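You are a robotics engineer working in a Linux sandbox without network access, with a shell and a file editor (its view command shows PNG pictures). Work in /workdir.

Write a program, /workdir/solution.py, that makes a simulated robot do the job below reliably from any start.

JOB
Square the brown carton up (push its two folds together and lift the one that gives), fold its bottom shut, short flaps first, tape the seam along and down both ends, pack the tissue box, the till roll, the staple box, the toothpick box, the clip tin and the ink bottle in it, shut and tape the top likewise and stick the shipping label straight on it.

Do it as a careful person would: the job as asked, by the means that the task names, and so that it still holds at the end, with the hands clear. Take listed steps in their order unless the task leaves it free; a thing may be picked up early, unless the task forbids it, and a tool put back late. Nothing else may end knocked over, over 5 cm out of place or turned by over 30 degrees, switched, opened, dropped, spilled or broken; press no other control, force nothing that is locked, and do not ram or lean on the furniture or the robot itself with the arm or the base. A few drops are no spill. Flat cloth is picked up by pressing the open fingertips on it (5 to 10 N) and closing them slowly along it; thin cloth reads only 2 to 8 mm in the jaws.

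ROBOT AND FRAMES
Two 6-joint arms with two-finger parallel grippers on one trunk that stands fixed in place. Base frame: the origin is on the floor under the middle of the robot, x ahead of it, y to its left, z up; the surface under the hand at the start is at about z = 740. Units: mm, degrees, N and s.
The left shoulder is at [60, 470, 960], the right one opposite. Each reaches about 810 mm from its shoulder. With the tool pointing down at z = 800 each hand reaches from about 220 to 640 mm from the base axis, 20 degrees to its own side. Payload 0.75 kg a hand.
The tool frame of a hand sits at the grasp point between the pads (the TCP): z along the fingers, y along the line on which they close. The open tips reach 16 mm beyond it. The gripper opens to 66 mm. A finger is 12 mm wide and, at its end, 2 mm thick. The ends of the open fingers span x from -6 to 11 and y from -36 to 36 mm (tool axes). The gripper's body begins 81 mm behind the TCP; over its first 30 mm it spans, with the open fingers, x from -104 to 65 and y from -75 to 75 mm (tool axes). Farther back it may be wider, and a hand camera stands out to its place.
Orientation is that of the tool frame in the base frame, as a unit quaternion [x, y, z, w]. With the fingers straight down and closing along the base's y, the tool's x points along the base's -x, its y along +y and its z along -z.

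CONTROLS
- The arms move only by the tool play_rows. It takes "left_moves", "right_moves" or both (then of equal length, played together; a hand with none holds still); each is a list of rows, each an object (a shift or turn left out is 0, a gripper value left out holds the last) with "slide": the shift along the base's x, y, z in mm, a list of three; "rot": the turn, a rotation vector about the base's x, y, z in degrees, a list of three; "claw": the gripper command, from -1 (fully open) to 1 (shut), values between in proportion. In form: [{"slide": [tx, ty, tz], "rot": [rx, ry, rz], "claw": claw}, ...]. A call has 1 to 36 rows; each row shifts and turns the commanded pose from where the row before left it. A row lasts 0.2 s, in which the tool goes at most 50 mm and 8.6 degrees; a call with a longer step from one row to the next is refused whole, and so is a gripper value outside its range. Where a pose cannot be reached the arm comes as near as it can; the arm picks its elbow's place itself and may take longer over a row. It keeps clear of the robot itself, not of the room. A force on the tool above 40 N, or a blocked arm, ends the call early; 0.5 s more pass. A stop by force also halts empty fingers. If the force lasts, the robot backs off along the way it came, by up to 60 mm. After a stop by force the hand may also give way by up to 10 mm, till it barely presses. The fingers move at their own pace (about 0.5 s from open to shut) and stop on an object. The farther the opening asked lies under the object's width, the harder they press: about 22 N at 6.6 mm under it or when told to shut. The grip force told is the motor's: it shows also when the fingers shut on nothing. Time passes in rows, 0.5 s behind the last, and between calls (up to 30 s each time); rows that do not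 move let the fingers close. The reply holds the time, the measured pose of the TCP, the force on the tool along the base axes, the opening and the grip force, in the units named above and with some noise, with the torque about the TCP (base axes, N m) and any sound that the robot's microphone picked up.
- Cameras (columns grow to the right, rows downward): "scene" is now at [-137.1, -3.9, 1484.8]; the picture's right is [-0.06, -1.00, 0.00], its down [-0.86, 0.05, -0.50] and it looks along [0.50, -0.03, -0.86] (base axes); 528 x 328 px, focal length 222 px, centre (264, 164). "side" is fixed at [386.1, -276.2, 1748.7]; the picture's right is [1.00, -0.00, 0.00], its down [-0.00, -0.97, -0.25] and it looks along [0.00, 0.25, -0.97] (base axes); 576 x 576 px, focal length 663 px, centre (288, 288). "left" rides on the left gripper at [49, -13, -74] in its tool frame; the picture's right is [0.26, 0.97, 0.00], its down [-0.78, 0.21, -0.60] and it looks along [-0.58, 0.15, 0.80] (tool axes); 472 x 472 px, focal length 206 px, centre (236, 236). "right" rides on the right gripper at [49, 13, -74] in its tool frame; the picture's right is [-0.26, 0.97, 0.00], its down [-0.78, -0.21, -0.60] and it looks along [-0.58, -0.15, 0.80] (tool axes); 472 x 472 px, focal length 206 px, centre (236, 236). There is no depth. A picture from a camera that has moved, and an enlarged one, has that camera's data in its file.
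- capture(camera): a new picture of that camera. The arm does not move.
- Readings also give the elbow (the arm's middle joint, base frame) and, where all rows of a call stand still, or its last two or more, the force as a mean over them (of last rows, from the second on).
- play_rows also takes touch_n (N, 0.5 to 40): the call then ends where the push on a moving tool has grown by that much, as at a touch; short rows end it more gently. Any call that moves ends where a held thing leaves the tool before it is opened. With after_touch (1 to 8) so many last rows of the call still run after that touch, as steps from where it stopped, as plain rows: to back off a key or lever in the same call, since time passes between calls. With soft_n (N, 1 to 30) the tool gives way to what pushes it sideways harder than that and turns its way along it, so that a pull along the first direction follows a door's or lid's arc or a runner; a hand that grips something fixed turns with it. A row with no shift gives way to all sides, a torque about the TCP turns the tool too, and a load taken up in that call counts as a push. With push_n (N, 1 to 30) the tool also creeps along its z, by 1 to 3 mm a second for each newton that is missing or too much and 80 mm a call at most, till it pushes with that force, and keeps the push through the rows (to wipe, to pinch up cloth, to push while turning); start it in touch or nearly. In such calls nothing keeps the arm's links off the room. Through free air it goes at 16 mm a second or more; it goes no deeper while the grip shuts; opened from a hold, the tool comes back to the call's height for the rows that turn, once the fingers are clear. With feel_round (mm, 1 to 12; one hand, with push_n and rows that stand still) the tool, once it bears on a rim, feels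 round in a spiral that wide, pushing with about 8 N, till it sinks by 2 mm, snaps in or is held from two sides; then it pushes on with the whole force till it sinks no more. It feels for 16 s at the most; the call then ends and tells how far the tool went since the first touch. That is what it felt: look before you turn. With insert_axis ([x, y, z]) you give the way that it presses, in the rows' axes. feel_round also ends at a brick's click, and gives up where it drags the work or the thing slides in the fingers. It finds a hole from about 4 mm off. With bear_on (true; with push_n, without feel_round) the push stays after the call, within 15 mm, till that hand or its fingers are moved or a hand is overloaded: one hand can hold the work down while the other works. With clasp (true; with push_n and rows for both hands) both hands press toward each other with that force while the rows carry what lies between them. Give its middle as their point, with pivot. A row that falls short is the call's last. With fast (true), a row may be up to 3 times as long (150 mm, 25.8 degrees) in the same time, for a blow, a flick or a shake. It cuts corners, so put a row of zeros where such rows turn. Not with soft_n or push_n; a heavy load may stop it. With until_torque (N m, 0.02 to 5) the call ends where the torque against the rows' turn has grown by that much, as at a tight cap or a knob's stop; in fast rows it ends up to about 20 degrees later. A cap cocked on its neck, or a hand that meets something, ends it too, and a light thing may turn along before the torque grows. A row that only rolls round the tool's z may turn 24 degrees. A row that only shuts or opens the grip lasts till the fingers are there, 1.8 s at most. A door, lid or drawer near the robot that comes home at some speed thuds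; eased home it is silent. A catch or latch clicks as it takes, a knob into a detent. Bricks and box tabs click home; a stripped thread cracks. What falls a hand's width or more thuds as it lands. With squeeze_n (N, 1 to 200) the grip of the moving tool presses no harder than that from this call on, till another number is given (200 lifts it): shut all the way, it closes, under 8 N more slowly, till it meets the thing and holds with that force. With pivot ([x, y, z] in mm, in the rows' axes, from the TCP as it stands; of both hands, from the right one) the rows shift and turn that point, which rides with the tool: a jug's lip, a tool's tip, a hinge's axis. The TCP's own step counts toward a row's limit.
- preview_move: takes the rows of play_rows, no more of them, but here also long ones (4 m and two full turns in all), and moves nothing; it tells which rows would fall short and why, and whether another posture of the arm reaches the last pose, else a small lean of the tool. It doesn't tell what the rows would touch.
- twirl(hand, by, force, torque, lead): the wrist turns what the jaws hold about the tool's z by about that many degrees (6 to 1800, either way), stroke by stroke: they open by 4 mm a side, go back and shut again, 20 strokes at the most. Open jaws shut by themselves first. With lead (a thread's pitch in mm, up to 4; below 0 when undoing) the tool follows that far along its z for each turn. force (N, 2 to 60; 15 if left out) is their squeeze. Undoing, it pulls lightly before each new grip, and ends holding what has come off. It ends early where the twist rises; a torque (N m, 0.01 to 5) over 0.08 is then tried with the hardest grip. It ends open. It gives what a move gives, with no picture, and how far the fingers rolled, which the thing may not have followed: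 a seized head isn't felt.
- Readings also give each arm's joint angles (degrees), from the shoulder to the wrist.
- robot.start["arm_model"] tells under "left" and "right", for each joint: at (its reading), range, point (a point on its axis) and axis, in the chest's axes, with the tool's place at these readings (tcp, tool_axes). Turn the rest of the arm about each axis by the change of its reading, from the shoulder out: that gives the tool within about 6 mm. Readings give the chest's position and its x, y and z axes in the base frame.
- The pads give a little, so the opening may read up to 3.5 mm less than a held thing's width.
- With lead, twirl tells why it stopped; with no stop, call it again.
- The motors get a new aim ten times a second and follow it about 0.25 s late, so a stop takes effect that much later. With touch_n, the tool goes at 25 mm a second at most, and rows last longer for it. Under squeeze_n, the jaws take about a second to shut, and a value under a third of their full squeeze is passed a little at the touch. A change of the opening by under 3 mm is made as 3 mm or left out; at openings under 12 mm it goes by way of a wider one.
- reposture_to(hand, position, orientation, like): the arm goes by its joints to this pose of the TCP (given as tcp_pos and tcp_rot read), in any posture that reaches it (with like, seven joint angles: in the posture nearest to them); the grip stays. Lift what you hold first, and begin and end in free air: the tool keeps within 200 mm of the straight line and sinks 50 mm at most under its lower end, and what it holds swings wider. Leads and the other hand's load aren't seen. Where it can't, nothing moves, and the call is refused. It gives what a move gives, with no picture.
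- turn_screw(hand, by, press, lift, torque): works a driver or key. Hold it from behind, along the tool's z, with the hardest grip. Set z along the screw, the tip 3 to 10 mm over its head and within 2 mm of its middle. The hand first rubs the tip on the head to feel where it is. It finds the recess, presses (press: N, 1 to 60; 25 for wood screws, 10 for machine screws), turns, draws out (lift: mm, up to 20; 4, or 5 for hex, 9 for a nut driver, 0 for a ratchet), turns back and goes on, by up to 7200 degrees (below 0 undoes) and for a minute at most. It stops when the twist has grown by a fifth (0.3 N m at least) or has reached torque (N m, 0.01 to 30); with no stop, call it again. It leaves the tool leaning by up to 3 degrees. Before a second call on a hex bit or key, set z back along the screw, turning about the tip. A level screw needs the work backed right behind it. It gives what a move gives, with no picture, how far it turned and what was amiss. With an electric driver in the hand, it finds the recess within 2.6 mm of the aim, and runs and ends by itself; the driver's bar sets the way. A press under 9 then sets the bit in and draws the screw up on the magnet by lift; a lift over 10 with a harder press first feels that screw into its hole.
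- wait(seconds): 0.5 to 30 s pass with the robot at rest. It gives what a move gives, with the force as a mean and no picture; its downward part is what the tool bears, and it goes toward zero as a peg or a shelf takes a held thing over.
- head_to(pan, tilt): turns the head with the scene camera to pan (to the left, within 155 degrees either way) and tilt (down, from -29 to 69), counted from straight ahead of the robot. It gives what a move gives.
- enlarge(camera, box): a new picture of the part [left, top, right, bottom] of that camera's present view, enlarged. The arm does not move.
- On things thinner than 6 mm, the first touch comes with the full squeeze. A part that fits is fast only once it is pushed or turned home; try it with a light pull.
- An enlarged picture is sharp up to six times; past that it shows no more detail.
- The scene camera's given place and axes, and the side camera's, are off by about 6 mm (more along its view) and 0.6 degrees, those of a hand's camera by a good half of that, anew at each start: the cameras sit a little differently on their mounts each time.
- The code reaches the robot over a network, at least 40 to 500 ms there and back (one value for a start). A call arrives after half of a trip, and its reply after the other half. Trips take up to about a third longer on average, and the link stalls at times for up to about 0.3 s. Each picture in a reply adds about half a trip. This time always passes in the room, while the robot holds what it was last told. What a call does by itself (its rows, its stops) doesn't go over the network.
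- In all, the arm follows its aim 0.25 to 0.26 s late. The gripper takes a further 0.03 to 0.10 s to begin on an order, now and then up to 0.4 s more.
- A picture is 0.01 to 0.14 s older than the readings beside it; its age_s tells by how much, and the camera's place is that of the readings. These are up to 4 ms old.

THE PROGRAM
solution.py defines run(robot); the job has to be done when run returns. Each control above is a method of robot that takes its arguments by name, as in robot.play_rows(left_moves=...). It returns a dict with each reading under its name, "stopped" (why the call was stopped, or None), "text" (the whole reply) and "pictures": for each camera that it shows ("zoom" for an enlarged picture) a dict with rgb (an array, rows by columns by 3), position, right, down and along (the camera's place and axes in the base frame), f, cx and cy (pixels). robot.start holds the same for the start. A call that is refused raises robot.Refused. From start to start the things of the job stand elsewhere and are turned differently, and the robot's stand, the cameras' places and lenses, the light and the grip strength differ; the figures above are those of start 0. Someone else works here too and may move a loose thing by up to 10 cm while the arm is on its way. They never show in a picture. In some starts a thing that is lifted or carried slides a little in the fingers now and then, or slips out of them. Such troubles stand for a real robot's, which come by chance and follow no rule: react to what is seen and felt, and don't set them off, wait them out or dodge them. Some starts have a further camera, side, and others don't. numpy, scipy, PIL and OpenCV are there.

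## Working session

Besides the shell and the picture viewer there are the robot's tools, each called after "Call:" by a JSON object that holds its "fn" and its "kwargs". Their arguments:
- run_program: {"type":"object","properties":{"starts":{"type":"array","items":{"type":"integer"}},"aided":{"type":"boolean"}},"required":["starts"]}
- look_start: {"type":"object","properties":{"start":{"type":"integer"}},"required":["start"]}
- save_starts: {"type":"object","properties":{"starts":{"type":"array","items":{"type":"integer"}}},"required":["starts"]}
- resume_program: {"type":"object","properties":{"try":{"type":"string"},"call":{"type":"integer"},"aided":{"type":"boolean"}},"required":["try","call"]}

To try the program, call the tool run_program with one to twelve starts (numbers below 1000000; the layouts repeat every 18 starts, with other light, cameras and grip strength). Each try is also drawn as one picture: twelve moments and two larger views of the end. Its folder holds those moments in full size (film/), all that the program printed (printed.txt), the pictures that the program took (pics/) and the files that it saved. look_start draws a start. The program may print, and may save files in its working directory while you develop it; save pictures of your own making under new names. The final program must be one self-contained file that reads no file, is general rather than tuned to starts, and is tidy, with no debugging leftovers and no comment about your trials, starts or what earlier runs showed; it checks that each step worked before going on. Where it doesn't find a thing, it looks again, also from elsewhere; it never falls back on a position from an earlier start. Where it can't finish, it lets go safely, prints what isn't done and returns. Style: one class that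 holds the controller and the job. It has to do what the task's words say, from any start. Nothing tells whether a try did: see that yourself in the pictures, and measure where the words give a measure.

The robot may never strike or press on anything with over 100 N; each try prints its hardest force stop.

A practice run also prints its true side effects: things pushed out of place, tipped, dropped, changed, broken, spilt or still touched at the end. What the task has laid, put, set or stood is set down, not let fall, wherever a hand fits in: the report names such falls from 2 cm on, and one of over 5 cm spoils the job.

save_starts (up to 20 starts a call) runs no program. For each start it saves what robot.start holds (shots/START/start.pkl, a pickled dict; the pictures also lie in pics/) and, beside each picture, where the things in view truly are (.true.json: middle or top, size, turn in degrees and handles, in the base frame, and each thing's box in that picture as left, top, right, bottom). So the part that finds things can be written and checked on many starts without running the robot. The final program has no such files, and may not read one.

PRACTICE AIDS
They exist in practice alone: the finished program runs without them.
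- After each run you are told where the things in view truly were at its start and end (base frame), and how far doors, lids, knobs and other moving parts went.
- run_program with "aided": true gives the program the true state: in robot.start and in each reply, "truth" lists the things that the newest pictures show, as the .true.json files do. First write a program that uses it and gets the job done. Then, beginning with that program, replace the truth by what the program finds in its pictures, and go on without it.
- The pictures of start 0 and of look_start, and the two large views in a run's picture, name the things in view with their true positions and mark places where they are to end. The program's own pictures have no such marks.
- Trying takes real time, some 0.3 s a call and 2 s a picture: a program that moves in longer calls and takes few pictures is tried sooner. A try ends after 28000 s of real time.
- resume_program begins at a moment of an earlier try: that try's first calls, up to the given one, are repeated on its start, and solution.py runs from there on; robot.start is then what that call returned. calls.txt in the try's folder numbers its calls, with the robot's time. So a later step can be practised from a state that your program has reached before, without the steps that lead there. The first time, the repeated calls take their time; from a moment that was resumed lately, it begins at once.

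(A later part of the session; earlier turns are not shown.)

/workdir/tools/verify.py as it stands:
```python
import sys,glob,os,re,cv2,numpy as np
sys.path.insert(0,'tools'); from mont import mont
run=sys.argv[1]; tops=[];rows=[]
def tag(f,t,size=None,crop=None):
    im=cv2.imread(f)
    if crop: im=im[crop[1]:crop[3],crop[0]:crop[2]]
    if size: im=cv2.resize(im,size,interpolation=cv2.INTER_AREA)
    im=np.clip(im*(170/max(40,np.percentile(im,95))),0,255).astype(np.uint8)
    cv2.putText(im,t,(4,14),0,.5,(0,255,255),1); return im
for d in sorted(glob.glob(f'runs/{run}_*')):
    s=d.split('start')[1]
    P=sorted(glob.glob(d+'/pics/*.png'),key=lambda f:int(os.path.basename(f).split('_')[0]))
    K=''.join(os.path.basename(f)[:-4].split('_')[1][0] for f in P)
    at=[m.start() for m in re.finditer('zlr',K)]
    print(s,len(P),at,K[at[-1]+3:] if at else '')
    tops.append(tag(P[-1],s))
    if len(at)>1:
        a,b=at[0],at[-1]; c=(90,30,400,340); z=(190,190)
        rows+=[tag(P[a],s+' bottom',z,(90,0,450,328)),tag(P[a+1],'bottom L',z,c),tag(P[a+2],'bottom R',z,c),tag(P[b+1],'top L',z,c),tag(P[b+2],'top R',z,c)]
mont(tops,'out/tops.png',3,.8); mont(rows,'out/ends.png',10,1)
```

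Call:
{"fn": "run_program", "kwargs": {"starts": [549,550,551,552,553,554,555,556,557,558]}}

```text
start 549: the program ran to its end; ended at 1594 s after 1040 calls; force stops 0; side effects: none; picture: runs/163_start549/film.png
truly, at the start (base frame, mm): brown carton middle [448.0, -75.0, 742.0], turned -72.0 degrees; tissue box middle [557.0, 157.0, 768.0], turned -172.0 degrees; brown carton inside top [406.0, -89.0, 823.0], turned -72.0 degrees; till roll middle [536.0, 312.0, 776.0], turned 98.0 degrees; staple box middle [653.0, 170.0, 761.0], turned -172.0 degrees; toothpick box middle [632.0, 325.0, 763.0], turned -172.0 degrees; clip tin middle [642.0, 247.0, 762.0], turned 98.0 degrees; ink bottle middle [546.0, 234.0, 779.0], turned 98.0 degrees; shipping label middle [432.0, 219.0, 823.0], turned 98.0 degrees; brown carton left bottom flap middle [357.0, -79.0, 748.0], turned to 0.0 degrees (shut 90.0, open 0.0); brown carton front bottom flap middle [362.0, -104.0, 742.0], turned to 0.0 degrees (shut 90.0, open 0.0); brown carton left wall middle [440.0, -51.0, 748.0], turned to 2.0 degrees (shut 90.0, open 0.0); brown carton back bottom flap middle [412.0, -256.0, 751.0], turned to 0.0 degrees (shut 90.0, open 0.0); brown carton left top flap middle [523.0, -24.0, 748.0], turned to 0.0 degrees (shut 90.0, open 0.0); brown carton front top flap middle [535.0, -46.0, 742.0], turned to 0.0 degrees (shut 90.0, open 0.0); brown carton back wall middle [499.0, -227.0, 751.0], turned to 178.0 degrees (shut 90.0, open 0.0)
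truly, at the end (base frame, mm): brown carton middle [456.0, -184.0, 792.0], turned -74.0 degrees; tissue box middle [421.0, -253.0, 767.0], turned -27.0 degrees; brown carton inside top [378.0, -206.0, 748.0], turned -74.0 degrees; till roll middle [399.0, -137.0, 776.0], turned -42.0 degrees; staple box middle [338.0, -168.0, 760.0], turned -31.0 degrees; toothpick box middle [339.0, -166.0, 788.0], turned 149.0 degrees; clip tin middle [417.0, -247.0, 801.0], turned -69.0 degrees; ink bottle middle [331.0, -225.0, 775.0], turned 80.0 degrees; shipping label middle [401.0, -165.0, 845.0], turned -165.0 degrees; red tape gun middle [410.0, -476.0, 777.0], turned -2.0 degrees; tape gun board middle [423.0, -476.0, 744.0], turned -92.0 degrees; brown carton right top flap middle [396.0, -270.0, 839.0], turned to 90.0 degrees (shut 90.0, open 0.0); brown carton right wall middle [407.0, -309.0, 792.0], turned to 89.7 degrees (shut 90.0, open 0.0); brown carton back top flap middle [338.0, -218.0, 843.0], turned to 90.2 degrees (shut 90.0, open 0.0); brown carton back wall middle [299.0, -229.0, 792.0], turned to 90.3 degrees (shut 90.0, open 0.0); brown carton front top flap middle [417.0, -195.0, 843.0], turned to 90.2 degrees (shut 90.0, open 0.0)
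truly, parts that move: brown carton left bottom flap turns from 90 (shut) to 0 (open) degrees: 0 at the start, -0.5 to 101.5 on the way, 89.7 at the end; brown carton front bottom flap turns from 90 (shut) to 0 (open) degrees: 0 at the start, -1.5 to 90.3 on the way, 90 at the end; brown carton left wall turns from 90 (shut) to 0 (open) degrees: 2 at the start, 2 to 135 on the way, 89.7 at the end; brown carton back bottom flap turns from 90 (shut) to 0 (open) degrees: 0 at the start, -8 to 90.3 on the way, 90 at the end; brown carton left top flap turns from 90 (shut) to 0 (open) degrees: 0 at the start, -3 to 100.4 on the way, 90 at the end; brown carton front top flap turns from 90 (shut) to 0 (open) degrees: 0 at the start, -5.3 to 90.3 on the way, 90.2 at the end; brown carton back wall turns from 90 (shut) to 0 (open) degrees: 178 at the start, 45 to 178 on the way, 90.3 at the end; brown carton back top flap turns from 90 (shut) to 0 (open) degrees: 0 at the start, -0.1 to 90.3 on the way, 90.2 at the end
The carton is packed, taped and labelled.

start 550: the program ran to its end; ended at 1806 s after 891 calls; force stops 0; side effects: none; picture: runs/163_start550/film.png
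truly, at the start (base frame, mm): tissue box middle [453.0, 236.0, 768.0], turned 7.0 degrees; brown carton inside top [436.0, -119.0, 823.0], turned -101.0 degrees; till roll middle [473.0, 81.0, 776.0], turned -83.0 degrees; staple box middle [357.0, 224.0, 761.0], turned 7.0 degrees; toothpick box middle [377.0, 69.0, 763.0], turned 7.0 degrees; clip tin middle [367.0, 146.0, 762.0], turned -83.0 degrees; ink bottle middle [463.0, 159.0, 779.0], turned -83.0 degrees; shipping label middle [577.0, 173.0, 823.0], turned -83.0 degrees; brown carton left bottom flap middle [399.0, -87.0, 748.0], turned to 0.0 degrees (shut 90.0, open 0.0); brown carton front bottom flap middle [390.0, -110.0, 742.0], turned to 0.0 degrees (shut 90.0, open 0.0); brown carton back bottom flap middle [359.0, -267.0, 751.0], turned to 0.0 degrees (shut 90.0, open 0.0); brown carton left wall middle [484.0, -103.0, 748.0], turned to 2.0 degrees (shut 90.0, open 0.0); brown carton back wall middle [449.0, -285.0, 751.0], turned to 178.0 degrees (shut 90.0, open 0.0); brown carton left top flap middle [570.0, -120.0, 748.0], turned to 0.0 degrees (shut 90.0, open 0.0); brown carton front top flap middle [569.0, -146.0, 742.0], turned to 0.0 degrees (shut 90.0, open 0.0); brown carton back top flap middle [538.0, -303.0, 751.0], turned to 0.0 degrees (shut 90.0, open 0.0)
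truly, at the end (base frame, mm): brown carton middle [448.0, -197.0, 792.0], turned -88.0 degrees; tissue box middle [396.0, -256.0, 767.0], turned -41.0 degrees; brown carton inside top [367.0, -200.0, 748.0], turned -88.0 degrees; till roll middle [403.0, -141.0, 776.0], turned -99.0 degrees; staple box middle [340.0, -156.0, 760.0], turned 135.0 degrees; clip tin middle [393.0, -251.0, 801.0], turned -163.0 degrees; ink bottle middle [324.0, -208.0, 775.0], turned -135.0 degrees; shipping label middle [328.0, -178.0, 845.0], turned -176.0 degrees; red tape gun middle [433.0, -467.0, 777.0], turned -10.0 degrees; tape gun board middle [444.0, -477.0, 744.0], turned -100.0 degrees; brown carton right top flap middle [368.0, -269.0, 839.0], turned to 90.0 degrees (shut 90.0, open 0.0); brown carton right wall middle [371.0, -310.0, 792.0], turned to 87.8 degrees (shut 90.0, open 0.0); brown carton back top flap middle [326.0, -207.0, 843.0], turned to 90.3 degrees (shut 90.0, open 0.0); brown carton front top flap middle [408.0, -198.0, 843.0], turned to 90.1 degrees (shut 90.0, open 0.0); brown carton back wall middle [285.0, -209.0, 792.0], turned to 92.2 degrees (shut 90.0, open 0.0); brown carton back bottom flap middle [326.0, -207.0, 742.0], turned to 90.0 degrees (shut 90.0, open 0.0)
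truly, parts that move: brown carton left bottom flap turns from 90 (shut) to 0 (open) degrees: 0 at the start, 0 to 96.7 on the way, 89.7 at the end; brown carton front bottom flap turns from 90 (shut) to 0 (open) degrees: 0 at the start, -1.5 to 90.3 on the way, 90 at the end; brown carton back bottom flap turns from 90 (shut) to 0 (open) degrees: 0 at the start, -7.8 to 90.3 on the way, 90 at the end; brown carton left wall turns from 90 (shut) to 0 (open) degrees: 2 at the start, 2 to 135 on the way, 87.8 at the end; brown carton back wall turns from 90 (shut) to 0 (open) degrees: 178 at the start, 45 to 178 on the way, 92.2 at the end; brown carton left top flap turns from 90 (shut) to 0 (open) degrees: 0 at the start, -1.7 to 99.8 on the way, 90 at the end; brown carton front top flap turns from 90 (shut) to 0 (open) degrees: 0 at the start, -9.6 to 90.3 on the way, 90.1 at the end; brown carton back top flap turns from 90 (shut) to 0 (open) degrees: 0 at the start, -1.4 to 90.3 on the way, 90.3 at the end
The carton is packed, taped and labelled.

start 551: the program ran to its end; ended at 1526 s after 955 calls; force stops 0; side effects: none; picture: runs/163_start551/film.png
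truly, at the start (base frame, mm): tissue box middle [579.0, 96.0, 768.0], turned -159.0 degrees; brown carton inside top [471.0, -133.0, 823.0], turned -98.0 degrees; till roll middle [523.0, 242.0, 776.0], turned 111.0 degrees; staple box middle [670.0, 131.0, 761.0], turned -159.0 degrees; toothpick box middle [614.0, 276.0, 763.0], turned -159.0 degrees; clip tin middle [642.0, 204.0, 762.0], turned 111.0 degrees; ink bottle middle [551.0, 169.0, 779.0], turned 111.0 degrees; shipping label middle [444.0, 128.0, 823.0], turned 111.0 degrees; brown carton left bottom flap middle [432.0, -103.0, 748.0], turned to 0.0 degrees (shut 90.0, open 0.0); brown carton front bottom flap middle [425.0, -127.0, 742.0], turned to 0.0 degrees (shut 90.0, open 0.0); brown carton back bottom flap middle [403.0, -286.0, 751.0], turned to 0.0 degrees (shut 90.0, open 0.0); brown carton left wall middle [519.0, -115.0, 748.0], turned to 2.0 degrees (shut 90.0, open 0.0); label feeder middle [420.0, 119.0, 785.0], turned 111.0 degrees; brown carton back wall middle [494.0, -298.0, 751.0], turned to 178.0 degrees (shut 90.0, open 0.0); brown carton left top flap middle [605.0, -126.0, 748.0], turned to 0.0 degrees (shut 90.0, open 0.0); brown carton front top flap middle [606.0, -152.0, 742.0], turned to 0.0 degrees (shut 90.0, open 0.0)
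truly, at the end (base frame, mm): brown carton middle [465.0, -186.0, 792.0], turned -82.0 degrees; tissue box middle [416.0, -247.0, 767.0], turned 144.0 degrees; brown carton inside top [384.0, -198.0, 748.0], turned -82.0 degrees; till roll middle [415.0, -133.0, 776.0], turned 123.0 degrees; staple box middle [354.0, -153.0, 760.0], turned -39.0 degrees; toothpick box middle [350.0, -153.0, 788.0], turned 141.0 degrees; clip tin middle [416.0, -247.0, 801.0], turned -13.0 degrees; ink bottle middle [339.0, -212.0, 775.0], turned -84.0 degrees; shipping label middle [340.0, -168.0, 845.0], turned -172.0 degrees; red tape gun middle [442.0, -550.0, 777.0], turned 0.0 degrees; tape gun board middle [458.0, -551.0, 744.0], turned -90.0 degrees; brown carton right top flap middle [393.0, -264.0, 839.0], turned to 90.0 degrees (shut 90.0, open 0.0); brown carton right wall middle [399.0, -304.0, 792.0], turned to 89.6 degrees (shut 90.0, open 0.0); brown carton back top flap middle [343.0, -204.0, 843.0], turned to 90.3 degrees (shut 90.0, open 0.0); brown carton front top flap middle [424.0, -192.0, 843.0], turned to 90.2 degrees (shut 90.0, open 0.0); brown carton back wall middle [303.0, -210.0, 792.0], turned to 90.4 degrees (shut 90.0, open 0.0)
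truly, parts that move: brown carton left bottom flap turns from 90 (shut) to 0 (open) degrees: 0 at the start, -0.5 to 97.3 on the way, 89.7 at the end; brown carton front bottom flap turns from 90 (shut) to 0 (open) degrees: 0 at the start, -0.7 to 90.3 on the way, 90 at the end; brown carton back bottom flap turns from 90 (shut) to 0 (open) degrees: 0 at the start, -7.5 to 90.3 on the way, 90 at the end; brown carton left wall turns from 90 (shut) to 0 (open) degrees: 2 at the start, 2 to 135 on the way, 89.6 at the end; brown carton back wall turns from 90 (shut) to 0 (open) degrees: 178 at the start, 45 to 178 on the way, 90.4 at the end; brown carton left top flap turns from 90 (shut) to 0 (open) degrees: 0 at the start, -3.7 to 97.3 on the way, 90 at the end; brown carton front top flap turns from 90 (shut) to 0 (open) degrees: 0 at the start, -4.3 to 90.3 on the way, 90.2 at the end; brown carton right bottom flap turns from 90 (shut) to 0 (open) degrees: -0 at the start, -0 to 102.6 on the way, 89.8 at the end
The carton is packed, taped and labelled.

start 552: the program ran to its end; ended at 1256 s after 823 calls; force stops 0; side effects: none; picture: runs/163_start552/film.png
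truly, at the start (base frame, mm): tissue box middle [419.0, 191.0, 768.0], turned 7.0 degrees; brown carton inside top [461.0, -133.0, 823.0], turned -83.0 degrees; till roll middle [437.0, 36.0, 776.0], turned -83.0 degrees; staple box middle [322.0, 180.0, 761.0], turned 7.0 degrees; toothpick box middle [340.0, 25.0, 763.0], turned 7.0 degrees; clip tin middle [331.0, 103.0, 762.0], turned -83.0 degrees; ink bottle middle [428.0, 114.0, 779.0], turned -83.0 degrees; shipping label middle [542.0, 127.0, 823.0], turned -83.0 degrees; goods board middle [462.0, 118.0, 744.0], turned -83.0 degrees; label feeder middle [567.0, 130.0, 785.0], turned -83.0 degrees; brown carton left bottom flap middle [416.0, -113.0, 748.0], turned to 0.0 degrees (shut 90.0, open 0.0); brown carton front bottom flap middle [415.0, -139.0, 742.0], turned to 0.0 degrees (shut 90.0, open 0.0); brown carton back bottom flap middle [433.0, -298.0, 751.0], turned to 0.0 degrees (shut 90.0, open 0.0); brown carton left wall middle [502.0, -103.0, 748.0], turned to 2.0 degrees (shut 90.0, open 0.0); brown carton back wall middle [524.0, -287.0, 751.0], turned to 178.0 degrees (shut 90.0, open 0.0); brown carton left top flap middle [589.0, -93.0, 748.0], turned to 0.0 degrees (shut 90.0, open 0.0)
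truly, at the end (base frame, mm): brown carton middle [456.0, -201.0, 792.0], turned -85.0 degrees; tissue box middle [402.0, -262.0, 767.0], turned -39.0 degrees; brown carton inside top [374.0, -208.0, 748.0], turned -85.0 degrees; till roll middle [410.0, -144.0, 776.0], turned -96.0 degrees; staple box middle [344.0, -165.0, 760.0], turned 137.0 degrees; toothpick box middle [345.0, -163.0, 788.0], turned 138.0 degrees; clip tin middle [408.0, -262.0, 801.0], turned 177.0 degrees; ink bottle middle [324.0, -222.0, 775.0], turned 69.0 degrees; shipping label middle [331.0, -186.0, 845.0], turned -175.0 degrees; red tape gun middle [478.0, -505.0, 777.0], turned -3.0 degrees; brown carton right top flap middle [379.0, -275.0, 839.0], turned to 90.0 degrees (shut 90.0, open 0.0); brown carton right wall middle [382.0, -315.0, 792.0], turned to 89.1 degrees (shut 90.0, open 0.0); tape gun board middle [495.0, -507.0, 744.0], turned -93.0 degrees; brown carton back top flap middle [333.0, -213.0, 843.0], turned to 90.3 degrees (shut 90.0, open 0.0); brown carton front top flap middle [415.0, -205.0, 843.0], turned to 90.2 degrees (shut 90.0, open 0.0); brown carton back wall middle [293.0, -216.0, 792.0], turned to 90.9 degrees (shut 90.0, open 0.0)
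truly, parts that move: brown carton left bottom flap turns from 90 (shut) to 0 (open) degrees: 0 at the start, 0 to 98.9 on the way, 89.7 at the end; brown carton front bottom flap turns from 90 (shut) to 0 (open) degrees: 0 at the start, -1.5 to 90.3 on the way, 90 at the end; brown carton back bottom flap turns from 90 (shut) to 0 (open) degrees: 0 at the start, -7.1 to 90.3 on the way, 90 at the end; brown carton left wall turns from 90 (shut) to 0 (open) degrees: 2 at the start, 2 to 134.6 on the way, 89.1 at the end; brown carton back wall turns from 90 (shut) to 0 (open) degrees: 178 at the start, 45.4 to 178 on the way, 90.9 at the end; brown carton left top flap turns from 90 (shut) to 0 (open) degrees: 0 at the start, -3.4 to 98.2 on the way, 90 at the end; brown carton right bottom flap turns from 90 (shut) to 0 (open) degrees: -0 at the start, -0.3 to 101.1 on the way, 89.8 at the end; brown carton front top flap turns from 90 (shut) to 0 (open) degrees: 0 at the start, -6.8 to 90.3 on the way, 90.2 at the end
The carton is packed, taped and labelled.

start 553: the program ran to its end; ended at 1656 s after 1078 calls; force stops 0; side effects: none; picture: runs/163_start553/film.png
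truly, at the start (base frame, mm): brown carton middle [510.0, -205.0, 742.0], turned -99.0 degrees; tissue box middle [664.0, 107.0, 768.0], turned -115.0 degrees; brown carton inside top [466.0, -198.0, 823.0], turned -99.0 degrees; till roll middle [522.0, 172.0, 776.0], turned 155.0 degrees; staple box middle [704.0, 195.0, 761.0], turned -115.0 degrees; toothpick box middle [563.0, 260.0, 763.0], turned -115.0 degrees; clip tin middle [634.0, 228.0, 762.0], turned 155.0 degrees; ink bottle middle [593.0, 139.0, 779.0], turned 155.0 degrees; shipping label middle [545.0, 35.0, 823.0], turned 155.0 degrees; brown carton left bottom flap middle [427.0, -167.0, 748.0], turned to 0.0 degrees (shut 90.0, open 0.0); brown carton front bottom flap middle [420.0, -191.0, 742.0], turned to 0.0 degrees (shut 90.0, open 0.0); brown carton left wall middle [514.0, -180.0, 748.0], turned to 2.0 degrees (shut 90.0, open 0.0); brown carton back bottom flap middle [396.0, -349.0, 751.0], turned to 0.0 degrees (shut 90.0, open 0.0); brown carton back wall middle [486.0, -363.0, 751.0], turned to 178.0 degrees (shut 90.0, open 0.0); label feeder middle [534.0, 11.0, 785.0], turned 155.0 degrees; brown carton left top flap middle [600.0, -194.0, 748.0], turned to 0.0 degrees (shut 90.0, open 0.0)
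truly, at the end (base frame, mm): brown carton middle [463.0, -203.0, 792.0], turned -88.0 degrees; tissue box middle [411.0, -260.0, 767.0], turned 139.0 degrees; brown carton inside top [381.0, -207.0, 748.0], turned -88.0 degrees; till roll middle [418.0, -147.0, 776.0], turned 161.0 degrees; staple box middle [353.0, -162.0, 760.0], turned -45.0 degrees; toothpick box middle [356.0, -160.0, 788.0], turned -45.0 degrees; clip tin middle [409.0, -257.0, 801.0], turned 6.0 degrees; ink bottle middle [336.0, -216.0, 775.0], turned -63.0 degrees; shipping label middle [336.0, -173.0, 845.0], turned -177.0 degrees; red tape gun middle [450.0, -595.0, 777.0], turned 14.0 degrees; brown carton right top flap middle [384.0, -273.0, 839.0], turned to 90.0 degrees (shut 90.0, open 0.0); tape gun board middle [471.0, -596.0, 744.0], turned -76.0 degrees; brown carton right wall middle [385.0, -314.0, 792.0], turned to 89.7 degrees (shut 90.0, open 0.0); brown carton back top flap middle [340.0, -209.0, 843.0], turned to 90.3 degrees (shut 90.0, open 0.0); brown carton front top flap middle [422.0, -205.0, 843.0], turned to 90.2 degrees (shut 90.0, open 0.0); brown carton back wall middle [299.0, -211.0, 792.0], turned to 90.3 degrees (shut 90.0, open 0.0)
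truly, parts that move: brown carton left bottom flap turns from 90 (shut) to 0 (open) degrees: 0 at the start, 0 to 96.9 on the way, 89.7 at the end; brown carton front bottom flap turns from 90 (shut) to 0 (open) degrees: 0 at the start, -1.5 to 90.3 on the way, 90 at the end; brown carton left wall turns from 90 (shut) to 0 (open) degrees: 2 at the start, 2 to 135 on the way, 89.7 at the end; brown carton back bottom flap turns from 90 (shut) to 0 (open) degrees: 0 at the start, -7.5 to 90.3 on the way, 90 at the end; brown carton back wall turns from 90 (shut) to 0 (open) degrees: 178 at the start, 45 to 178 on the way, 90.3 at the end; brown carton left top flap turns from 90 (shut) to 0 (open) degrees: 0 at the start, -1.9 to 97.3 on the way, 90 at the end; brown carton back top flap turns from 90 (shut) to 0 (open) degrees: 0 at the start, -2.1 to 90.3 on the way, 90.3 at the end; brown carton right bottom flap turns from 90 (shut) to 0 (open) degrees: -0 at the start, -0 to 105.8 on the way, 89.8 at the end
The carton is packed, taped and labelled.

start 554: the program ran to its end; ended at 1516 s after 869 calls; force stops 0; side effects: none; picture: runs/163_start554/film.png
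truly, at the start (base frame, mm): brown carton middle [451.0, -82.0, 742.0], turned -97.0 degrees; tissue box middle [400.0, 284.0, 768.0], turned 33.0 degrees; brown carton inside top [406.0, -76.0, 823.0], turned -97.0 degrees; till roll middle [484.0, 153.0, 776.0], turned -57.0 degrees; staple box middle [319.0, 232.0, 761.0], turned 33.0 degrees; toothpick box middle [402.0, 101.0, 763.0], turned 33.0 degrees; clip tin middle [361.0, 166.0, 762.0], turned -57.0 degrees; ink bottle middle [442.0, 218.0, 779.0], turned -57.0 degrees; shipping label middle [539.0, 280.0, 823.0], turned -57.0 degrees; brown carton back bottom flap middle [339.0, -229.0, 751.0], turned to 0.0 degrees (shut 90.0, open 0.0); brown carton back wall middle [430.0, -241.0, 751.0], turned to 178.0 degrees (shut 90.0, open 0.0); brown carton front bottom flap middle [360.0, -70.0, 742.0], turned to 0.0 degrees (shut 90.0, open 0.0); brown carton left bottom flap middle [367.0, -46.0, 748.0], turned to 0.0 degrees (shut 90.0, open 0.0); brown carton left wall middle [454.0, -57.0, 748.0], turned to 2.0 degrees (shut 90.0, open 0.0); brown carton back top flap middle [520.0, -253.0, 751.0], turned to 0.0 degrees (shut 90.0, open 0.0); brown carton front top flap middle [541.0, -94.0, 742.0], turned to 0.0 degrees (shut 90.0, open 0.0)
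truly, at the end (base frame, mm): brown carton middle [459.0, -194.0, 792.0], turned -85.0 degrees; tissue box middle [408.0, -251.0, 767.0], turned -38.0 degrees; brown carton inside top [378.0, -201.0, 748.0], turned -85.0 degrees; till roll middle [412.0, -134.0, 776.0], turned 128.0 degrees; staple box middle [352.0, -154.0, 760.0], turned 138.0 degrees; toothpick box middle [347.0, -151.0, 788.0], turned 138.0 degrees; clip tin middle [409.0, -251.0, 801.0], turned 42.0 degrees; ink bottle middle [329.0, -208.0, 775.0], turned -109.0 degrees; shipping label middle [335.0, -181.0, 845.0], turned -176.0 degrees; red tape gun middle [418.0, -466.0, 777.0], turned -19.0 degrees; tape gun board middle [428.0, -472.0, 744.0], turned -108.0 degrees; brown carton right top flap middle [383.0, -267.0, 839.0], turned to 90.0 degrees (shut 90.0, open 0.0); brown carton right wall middle [387.0, -308.0, 792.0], turned to 89.4 degrees (shut 90.0, open 0.0); brown carton back top flap middle [337.0, -206.0, 843.0], turned to 90.3 degrees (shut 90.0, open 0.0); brown carton front top flap middle [419.0, -197.0, 843.0], turned to 90.2 degrees (shut 90.0, open 0.0); brown carton back wall middle [296.0, -209.0, 792.0], turned to 90.6 degrees (shut 90.0, open 0.0)
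truly, parts that move: brown carton back bottom flap turns from 90 (shut) to 0 (open) degrees: 0 at the start, -7.7 to 90.3 on the way, 90 at the end; brown carton back wall turns from 90 (shut) to 0 (open) degrees: 178 at the start, 45 to 178 on the way, 90.6 at the end; brown carton front bottom flap turns from 90 (shut) to 0 (open) degrees: 0 at the start, -1.5 to 90.3 on the way, 90 at the end; brown carton left bottom flap turns from 90 (shut) to 0 (open) degrees: 0 at the start, -0.7 to 92.6 on the way, 89.7 at the end; brown carton left wall turns from 90 (shut) to 0 (open) degrees: 2 at the start, 2 to 135 on the way, 89.4 at the end; brown carton back top flap turns from 90 (shut) to 0 (open) degrees: 0 at the start, 0 to 90.3 on the way, 90.3 at the end; brown carton front top flap turns from 90 (shut) to 0 (open) degrees: 0 at the start, -8 to 90.3 on the way, 90.2 at the end; brown carton right bottom flap turns from 90 (shut) to 0 (open) degrees: -0 at the start, -0 to 105.9 on the way, 89.8 at the end
The carton is packed, taped and labelled.

start 555: the program ran to its end; ended at 1414 s after 893 calls; force stops 0; side effects: none; picture: runs/163_start555/film.png
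truly, at the start (base frame, mm): brown carton middle [454.0, -94.0, 742.0], turned -97.0 degrees; tissue box middle [477.0, 318.0, 768.0], turned -26.0 degrees; brown carton inside top [410.0, -88.0, 823.0], turned -97.0 degrees; till roll middle [408.0, 178.0, 776.0], turned -116.0 degrees; staple box middle [390.0, 361.0, 761.0], turned -26.0 degrees; toothpick box middle [321.0, 222.0, 763.0], turned -26.0 degrees; clip tin middle [355.0, 291.0, 762.0], turned -116.0 degrees; ink bottle middle [442.0, 248.0, 779.0], turned -116.0 degrees; shipping label middle [545.0, 197.0, 823.0], turned -116.0 degrees; brown carton left bottom flap middle [370.0, -58.0, 748.0], turned to 0.0 degrees (shut 90.0, open 0.0); brown carton front bottom flap middle [363.0, -82.0, 742.0], turned to 0.0 degrees (shut 90.0, open 0.0); brown carton left wall middle [457.0, -69.0, 748.0], turned to 2.0 degrees (shut 90.0, open 0.0); goods board middle [474.0, 233.0, 744.0], turned -116.0 degrees; brown carton back bottom flap middle [344.0, -241.0, 751.0], turned to 0.0 degrees (shut 90.0, open 0.0); label feeder middle [568.0, 186.0, 785.0], turned -116.0 degrees; brown carton back wall middle [434.0, -252.0, 751.0], turned to 178.0 degrees (shut 90.0, open 0.0)
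truly, at the end (base frame, mm): brown carton middle [447.0, -216.0, 792.0], turned -93.0 degrees; tissue box middle [391.0, -266.0, 767.0], turned 134.0 degrees; brown carton inside top [366.0, -212.0, 748.0], turned -93.0 degrees; till roll middle [406.0, -157.0, 776.0], turned 83.0 degrees; staple box middle [341.0, -167.0, 760.0], turned -51.0 degrees; toothpick box middle [345.0, -167.0, 788.0], turned -51.0 degrees; clip tin middle [388.0, -266.0, 801.0], turned -3.0 degrees; ink bottle middle [315.0, -218.0, 775.0], turned -133.0 degrees; shipping label middle [325.0, -188.0, 845.0], turned 179.0 degrees; red tape gun middle [436.0, -439.0, 777.0], turned -2.0 degrees; brown carton right top flap middle [361.0, -281.0, 839.0], turned to 89.9 degrees (shut 90.0, open 0.0); brown carton right wall middle [360.0, -322.0, 792.0], turned to 88.0 degrees (shut 90.0, open 0.0); tape gun board middle [453.0, -444.0, 744.0], turned -92.0 degrees; brown carton back top flap middle [324.0, -216.0, 843.0], turned to 90.2 degrees (shut 90.0, open 0.0); brown carton front top flap middle [407.0, -214.0, 843.0], turned to 90.2 degrees (shut 90.0, open 0.0); brown carton back wall middle [284.0, -214.0, 792.0], turned to 92.0 degrees (shut 90.0, open 0.0)
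truly, parts that move: brown carton left bottom flap turns from 90 (shut) to 0 (open) degrees: 0 at the start, -0.1 to 98.7 on the way, 89.7 at the end; brown carton front bottom flap turns from 90 (shut) to 0 (open) degrees: 0 at the start, -1.5 to 90.3 on the way, 90 at the end; brown carton left wall turns from 90 (shut) to 0 (open) degrees: 2 at the start, 2 to 135 on the way, 88 at the end; brown carton back bottom flap turns from 90 (shut) to 0 (open) degrees: 0 at the start, -7.6 to 90.3 on the way, 90 at the end; brown carton back wall turns from 90 (shut) to 0 (open) degrees: 178 at the start, 45 to 178 on the way, 92 at the end; brown carton right bottom flap turns from 90 (shut) to 0 (open) degrees: -0 at the start, -0.4 to 105 on the way, 89.8 at the end; brown carton left top flap turns from 90 (shut) to 0 (open) degrees: 0 at the start, -1.4 to 97.8 on the way, 89.9 at the end; brown carton front top flap turns from 90 (shut) to 0 (open) degrees: 0 at the start, -7.8 to 90.3 on the way, 90.2 at the end
The carton is packed, taped and labelled.

start 556: the program ran to its end; ended at 1487 s after 868 calls; force stops 0; side effects: none; picture: runs/163_start556/film.png
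truly, at the start (base frame, mm): tissue box middle [549.0, 165.0, 768.0], turned -105.0 degrees; brown carton inside top [495.0, -169.0, 823.0], turned -109.0 degrees; till roll middle [398.0, 206.0, 776.0], turned 165.0 degrees; staple box middle [574.0, 259.0, 761.0], turned -105.0 degrees; toothpick box middle [423.0, 300.0, 763.0], turned -105.0 degrees; clip tin middle [499.0, 279.0, 762.0], turned 165.0 degrees; ink bottle middle [473.0, 186.0, 779.0], turned 165.0 degrees; shipping label middle [443.0, 75.0, 823.0], turned 165.0 degrees; brown carton front bottom flap middle [451.0, -154.0, 742.0], turned to 0.0 degrees (shut 90.0, open 0.0); brown carton back bottom flap middle [400.0, -306.0, 751.0], turned to 0.0 degrees (shut 90.0, open 0.0); brown carton left bottom flap middle [463.0, -132.0, 748.0], turned to 0.0 degrees (shut 90.0, open 0.0); label feeder middle [437.0, 50.0, 785.0], turned 165.0 degrees; brown carton left wall middle [545.0, -159.0, 748.0], turned to 2.0 degrees (shut 90.0, open 0.0); brown carton back wall middle [487.0, -335.0, 751.0], turned to 178.0 degrees (shut 90.0, open 0.0); goods board middle [464.0, 152.0, 744.0], turned 165.0 degrees; brown carton left top flap middle [628.0, -187.0, 748.0], turned to 0.0 degrees (shut 90.0, open 0.0)
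truly, at the end (base frame, mm): brown carton middle [492.0, -211.0, 792.0], turned -88.0 degrees; tissue box middle [438.0, -267.0, 767.0], turned -41.0 degrees; brown carton inside top [410.0, -214.0, 748.0], turned -88.0 degrees; till roll middle [450.0, -150.0, 776.0], turned 127.0 degrees; staple box middle [382.0, -167.0, 760.0], turned 136.0 degrees; toothpick box middle [384.0, -167.0, 788.0], turned 135.0 degrees; clip tin middle [440.0, -268.0, 801.0], turned 146.0 degrees; ink bottle middle [363.0, -221.0, 775.0], turned -105.0 degrees; shipping label middle [370.0, -190.0, 845.0], turned -179.0 degrees; brown carton right top flap middle [412.0, -281.0, 839.0], turned to 90.0 degrees (shut 90.0, open 0.0); brown carton right wall middle [414.0, -321.0, 792.0], turned to 89.5 degrees (shut 90.0, open 0.0); red tape gun middle [515.0, -568.0, 777.0], turned 12.0 degrees; tape gun board middle [530.0, -568.0, 744.0], turned -79.0 degrees; brown carton back top flap middle [369.0, -217.0, 843.0], turned to 90.3 degrees (shut 90.0, open 0.0); brown carton front top flap middle [451.0, -213.0, 843.0], turned to 90.2 degrees (shut 90.0, open 0.0); brown carton back wall middle [328.0, -218.0, 792.0], turned to 90.5 degrees (shut 90.0, open 0.0)
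truly, parts that move: brown carton front bottom flap turns from 90 (shut) to 0 (open) degrees: 0 at the start, -1.9 to 90.3 on the way, 90 at the end; brown carton back bottom flap turns from 90 (shut) to 0 (open) degrees: 0 at the start, -9.3 to 90.3 on the way, 90 at the end; brown carton left bottom flap turns from 90 (shut) to 0 (open) degrees: 0 at the start, -0.4 to 97.7 on the way, 89.7 at the end; brown carton left wall turns from 90 (shut) to 0 (open) degrees: 2 at the start, 2 to 135 on the way, 89.5 at the end; brown carton back wall turns from 90 (shut) to 0 (open) degrees: 178 at the start, 45 to 178 on the way, 90.5 at the end; brown carton left top flap turns from 90 (shut) to 0 (open) degrees: 0 at the start, -2.3 to 99.5 on the way, 90 at the end; brown carton back top flap turns from 90 (shut) to 0 (open) degrees: 0 at the start, 0 to 90.3 on the way, 90.3 at the end; brown carton right bottom flap turns from 90 (shut) to 0 (open) degrees: -0 at the start, -0 to 103.2 on the way, 89.8 at the end
The carton is packed, taped and labelled.

start 557: the program ran to its end; ended at 1451 s after 829 calls; force stops 0; side effects: none; picture: runs/163_start557/film.png
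truly, at the start (base frame, mm): tissue box middle [423.0, 228.0, 768.0], turned 3.0 degrees; brown carton inside top [447.0, -116.0, 823.0], turned -88.0 degrees; till roll middle [431.0, 73.0, 776.0], turned -87.0 degrees; staple box middle [326.0, 223.0, 761.0], turned 3.0 degrees; toothpick box middle [334.0, 68.0, 763.0], turned 3.0 degrees; clip tin middle [330.0, 146.0, 762.0], turned -87.0 degrees; ink bottle middle [427.0, 150.0, 779.0], turned -87.0 degrees; shipping label middle [541.0, 156.0, 823.0], turned -87.0 degrees; goods board middle [462.0, 152.0, 744.0], turned -87.0 degrees; label feeder middle [567.0, 158.0, 785.0], turned -87.0 degrees; brown carton left bottom flap middle [404.0, -92.0, 748.0], turned to 0.0 degrees (shut 90.0, open 0.0); brown carton front bottom flap middle [401.0, -118.0, 742.0], turned to 0.0 degrees (shut 90.0, open 0.0); brown carton back bottom flap middle [406.0, -277.0, 751.0], turned to 0.0 degrees (shut 90.0, open 0.0); brown carton left wall middle [491.0, -89.0, 748.0], turned to 2.0 degrees (shut 90.0, open 0.0); brown carton back wall middle [498.0, -274.0, 751.0], turned to 178.0 degrees (shut 90.0, open 0.0); brown carton left top flap middle [579.0, -86.0, 748.0], turned to 0.0 degrees (shut 90.0, open 0.0)
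truly, at the end (base frame, mm): brown carton middle [458.0, -204.0, 792.0], turned -88.0 degrees; tissue box middle [404.0, -261.0, 767.0], turned -41.0 degrees; brown carton inside top [377.0, -207.0, 748.0], turned -88.0 degrees; till roll middle [414.0, -146.0, 776.0], turned -103.0 degrees; staple box middle [349.0, -162.0, 760.0], turned 134.0 degrees; toothpick box middle [344.0, -159.0, 788.0], turned 134.0 degrees; clip tin middle [411.0, -266.0, 801.0], turned 170.0 degrees; ink bottle middle [329.0, -216.0, 775.0], turned -38.0 degrees; shipping label middle [335.0, -196.0, 845.0], turned -179.0 degrees; brown carton right top flap middle [377.0, -276.0, 839.0], turned to 90.0 degrees (shut 90.0, open 0.0); red tape gun middle [497.0, -488.0, 777.0], turned -7.0 degrees; brown carton right wall middle [380.0, -316.0, 792.0], turned to 88.0 degrees (shut 90.0, open 0.0); tape gun board middle [512.0, -493.0, 744.0], turned -97.0 degrees; brown carton back top flap middle [336.0, -214.0, 843.0], turned to 90.2 degrees (shut 90.0, open 0.0); brown carton front top flap middle [418.0, -206.0, 843.0], turned to 90.2 degrees (shut 90.0, open 0.0); brown carton back wall middle [295.0, -215.0, 792.0], turned to 92.0 degrees (shut 90.0, open 0.0)
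truly, parts that move: brown carton left bottom flap turns from 90 (shut) to 0 (open) degrees: 0 at the start, -0.5 to 98.9 on the way, 89.7 at the end; brown carton front bottom flap turns from 90 (shut) to 0 (open) degrees: 0 at the start, -1.6 to 90.3 on the way, 90 at the end; brown carton back bottom flap turns from 90 (shut) to 0 (open) degrees: 0 at the start, -6.7 to 90.3 on the way, 90 at the end; brown carton left wall turns from 90 (shut) to 0 (open) degrees: 2 at the start, 2 to 135 on the way, 88 at the end; brown carton back wall turns from 90 (shut) to 0 (open) degrees: 178 at the start, 45 to 178 on the way, 92 at the end; brown carton left top flap turns from 90 (shut) to 0 (open) degrees: 0 at the start, -3.2 to 99.6 on the way, 90 at the end; brown carton right bottom flap turns from 90 (shut) to 0 (open) degrees: -0 at the start, -0 to 100.8 on the way, 89.8 at the end; brown carton front top flap turns from 90 (shut) to 0 (open) degrees: 0 at the start, -6.3 to 90.3 on the way, 90.2 at the end
The carton is packed, taped and labelled.

start 558: the program ran to its end; ended at 1358 s after 832 calls; force stops 0; side effects: none; picture: runs/163_start558/film.png
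truly, at the start (base frame, mm): brown carton middle [420.0, -77.0, 742.0], turned -102.0 degrees; tissue box middle [375.0, 215.0, 768.0], turned 78.0 degrees; brown carton inside top [376.0, -68.0, 823.0], turned -102.0 degrees; till roll middle [528.0, 184.0, 776.0], turned -12.0 degrees; staple box middle [355.0, 120.0, 761.0], turned 78.0 degrees; toothpick box middle [508.0, 89.0, 763.0], turned 78.0 degrees; clip tin middle [432.0, 104.0, 762.0], turned -12.0 degrees; ink bottle middle [451.0, 199.0, 779.0], turned -12.0 degrees; shipping label middle [474.0, 312.0, 823.0], turned -12.0 degrees; brown carton back bottom flap middle [297.0, -214.0, 751.0], turned to 0.0 degrees (shut 90.0, open 0.0); brown carton left bottom flap middle [340.0, -34.0, 748.0], turned to 0.0 degrees (shut 90.0, open 0.0); brown carton front bottom flap middle [331.0, -58.0, 742.0], turned to 0.0 degrees (shut 90.0, open 0.0); brown carton back wall middle [386.0, -233.0, 751.0], turned to 178.0 degrees (shut 90.0, open 0.0); brown carton left wall middle [425.0, -52.0, 748.0], turned to 2.0 degrees (shut 90.0, open 0.0); brown carton back top flap middle [476.0, -252.0, 751.0], turned to 0.0 degrees (shut 90.0, open 0.0); brown carton left top flap middle [511.0, -71.0, 748.0], turned to 0.0 degrees (shut 90.0, open 0.0)
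truly, at the end (base frame, mm): brown carton middle [449.0, -209.0, 792.0], turned -90.0 degrees; tissue box middle [395.0, -265.0, 767.0], turned 137.0 degrees; brown carton inside top [367.0, -209.0, 748.0], turned -90.0 degrees; till roll middle [402.0, -153.0, 776.0], turned 157.0 degrees; staple box middle [340.0, -162.0, 760.0], turned 133.0 degrees; toothpick box middle [344.0, -163.0, 788.0], turned 132.0 degrees; clip tin middle [399.0, -266.0, 801.0], turned -118.0 degrees; ink bottle middle [324.0, -218.0, 775.0], turned -64.0 degrees; shipping label middle [325.0, -188.0, 845.0], turned 179.0 degrees; red tape gun middle [366.0, -465.0, 777.0], turned 5.0 degrees; tape gun board middle [383.0, -467.0, 744.0], turned -85.0 degrees; brown carton right top flap middle [366.0, -278.0, 839.0], turned to 90.0 degrees (shut 90.0, open 0.0); brown carton right wall middle [367.0, -319.0, 792.0], turned to 88.0 degrees (shut 90.0, open 0.0); label feeder middle [479.0, 337.0, 785.0], turned -12.0 degrees; brown carton back top flap middle [326.0, -215.0, 843.0], turned to 90.3 degrees (shut 90.0, open 0.0); brown carton front top flap middle [408.0, -209.0, 843.0], turned to 90.2 degrees (shut 90.0, open 0.0)
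truly, parts that move: brown carton back bottom flap turns from 90 (shut) to 0 (open) degrees: 0 at the start, -8.2 to 90.3 on the way, 90 at the end; brown carton left bottom flap turns from 90 (shut) to 0 (open) degrees: 0 at the start, -0.7 to 100.9 on the way, 89.7 at the end; brown carton front bottom flap turns from 90 (shut) to 0 (open) degrees: 0 at the start, -1 to 90.3 on the way, 90 at the end; brown carton back wall turns from 90 (shut) to 0 (open) degrees: 178 at the start, 45 to 178 on the way, 92 at the end; brown carton left wall turns from 90 (shut) to 0 (open) degrees: 2 at the start, 2 to 135 on the way, 88 at the end; brown carton back top flap turns from 90 (shut) to 0 (open) degrees: 0 at the start, 0 to 90.3 on the way, 90.3 at the end; brown carton left top flap turns from 90 (shut) to 0 (open) degrees: 0 at the start, -2.1 to 101.4 on the way, 90 at the end; brown carton right bottom flap turns from 90 (shut) to 0 (open) degrees: -0 at the start, -0 to 102.6 on the way, 89.8 at the end
The carton is packed, taped and labelled.
```

```bash
cd /workdir && cmp solution.py old/clean_v5.py && cmp solution.py runs/163_start558/solution.py && echo same && for d in runs/163_*; do echo $d $(ls $d) $(ls $d/pics 2>/dev/null | wc -l); done; python3 tools/verify.py 163; ls -la out/tops.png out/ends.png
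```

```text
same
runs/163_start549 calls.txt film film.png pics printed.txt solution.py 650
runs/163_start550 calls.txt film film.png pics printed.txt solution.py 550
runs/163_start551 calls.txt film film.png pics printed.txt solution.py 606
runs/163_start552 calls.txt film film.png pics printed.txt solution.py 502
runs/163_start553 calls.txt film film.png pics printed.txt solution.py 662
runs/163_start554 calls.txt film film.png pics printed.txt solution.py 520
runs/163_start555 calls.txt film film.png pics printed.txt solution.py 534
runs/163_start556 calls.txt film film.png pics printed.txt solution.py 534
runs/163_start557 calls.txt film film.png pics printed.txt solution.py 502
runs/163_start558 calls.txt film film.png pics printed.txt solution.py 506
549 325 [117, 230, 256, 315] zzzzrzz
550 275 [122, 265] zzzzrzz
551 303 [119, 293] zzzzrzz
552 251 [120, 241] zzzzrzz
553 331 [123, 321] zzzzrzz
554 260 [122, 250] zzzzrzz
555 267 [115, 257] zzzzrzz
556 267 [121, 257] zzzzrzz
557 251 [122, 241] zzzzrzz
558 253 [119, 243] zzzzrzz
-rw-r--r-- 1 agent agent 2708327 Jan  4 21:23 out/ends.png
-rw-r--r-- 1 agent agent 1356740 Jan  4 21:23 out/tops.png
```

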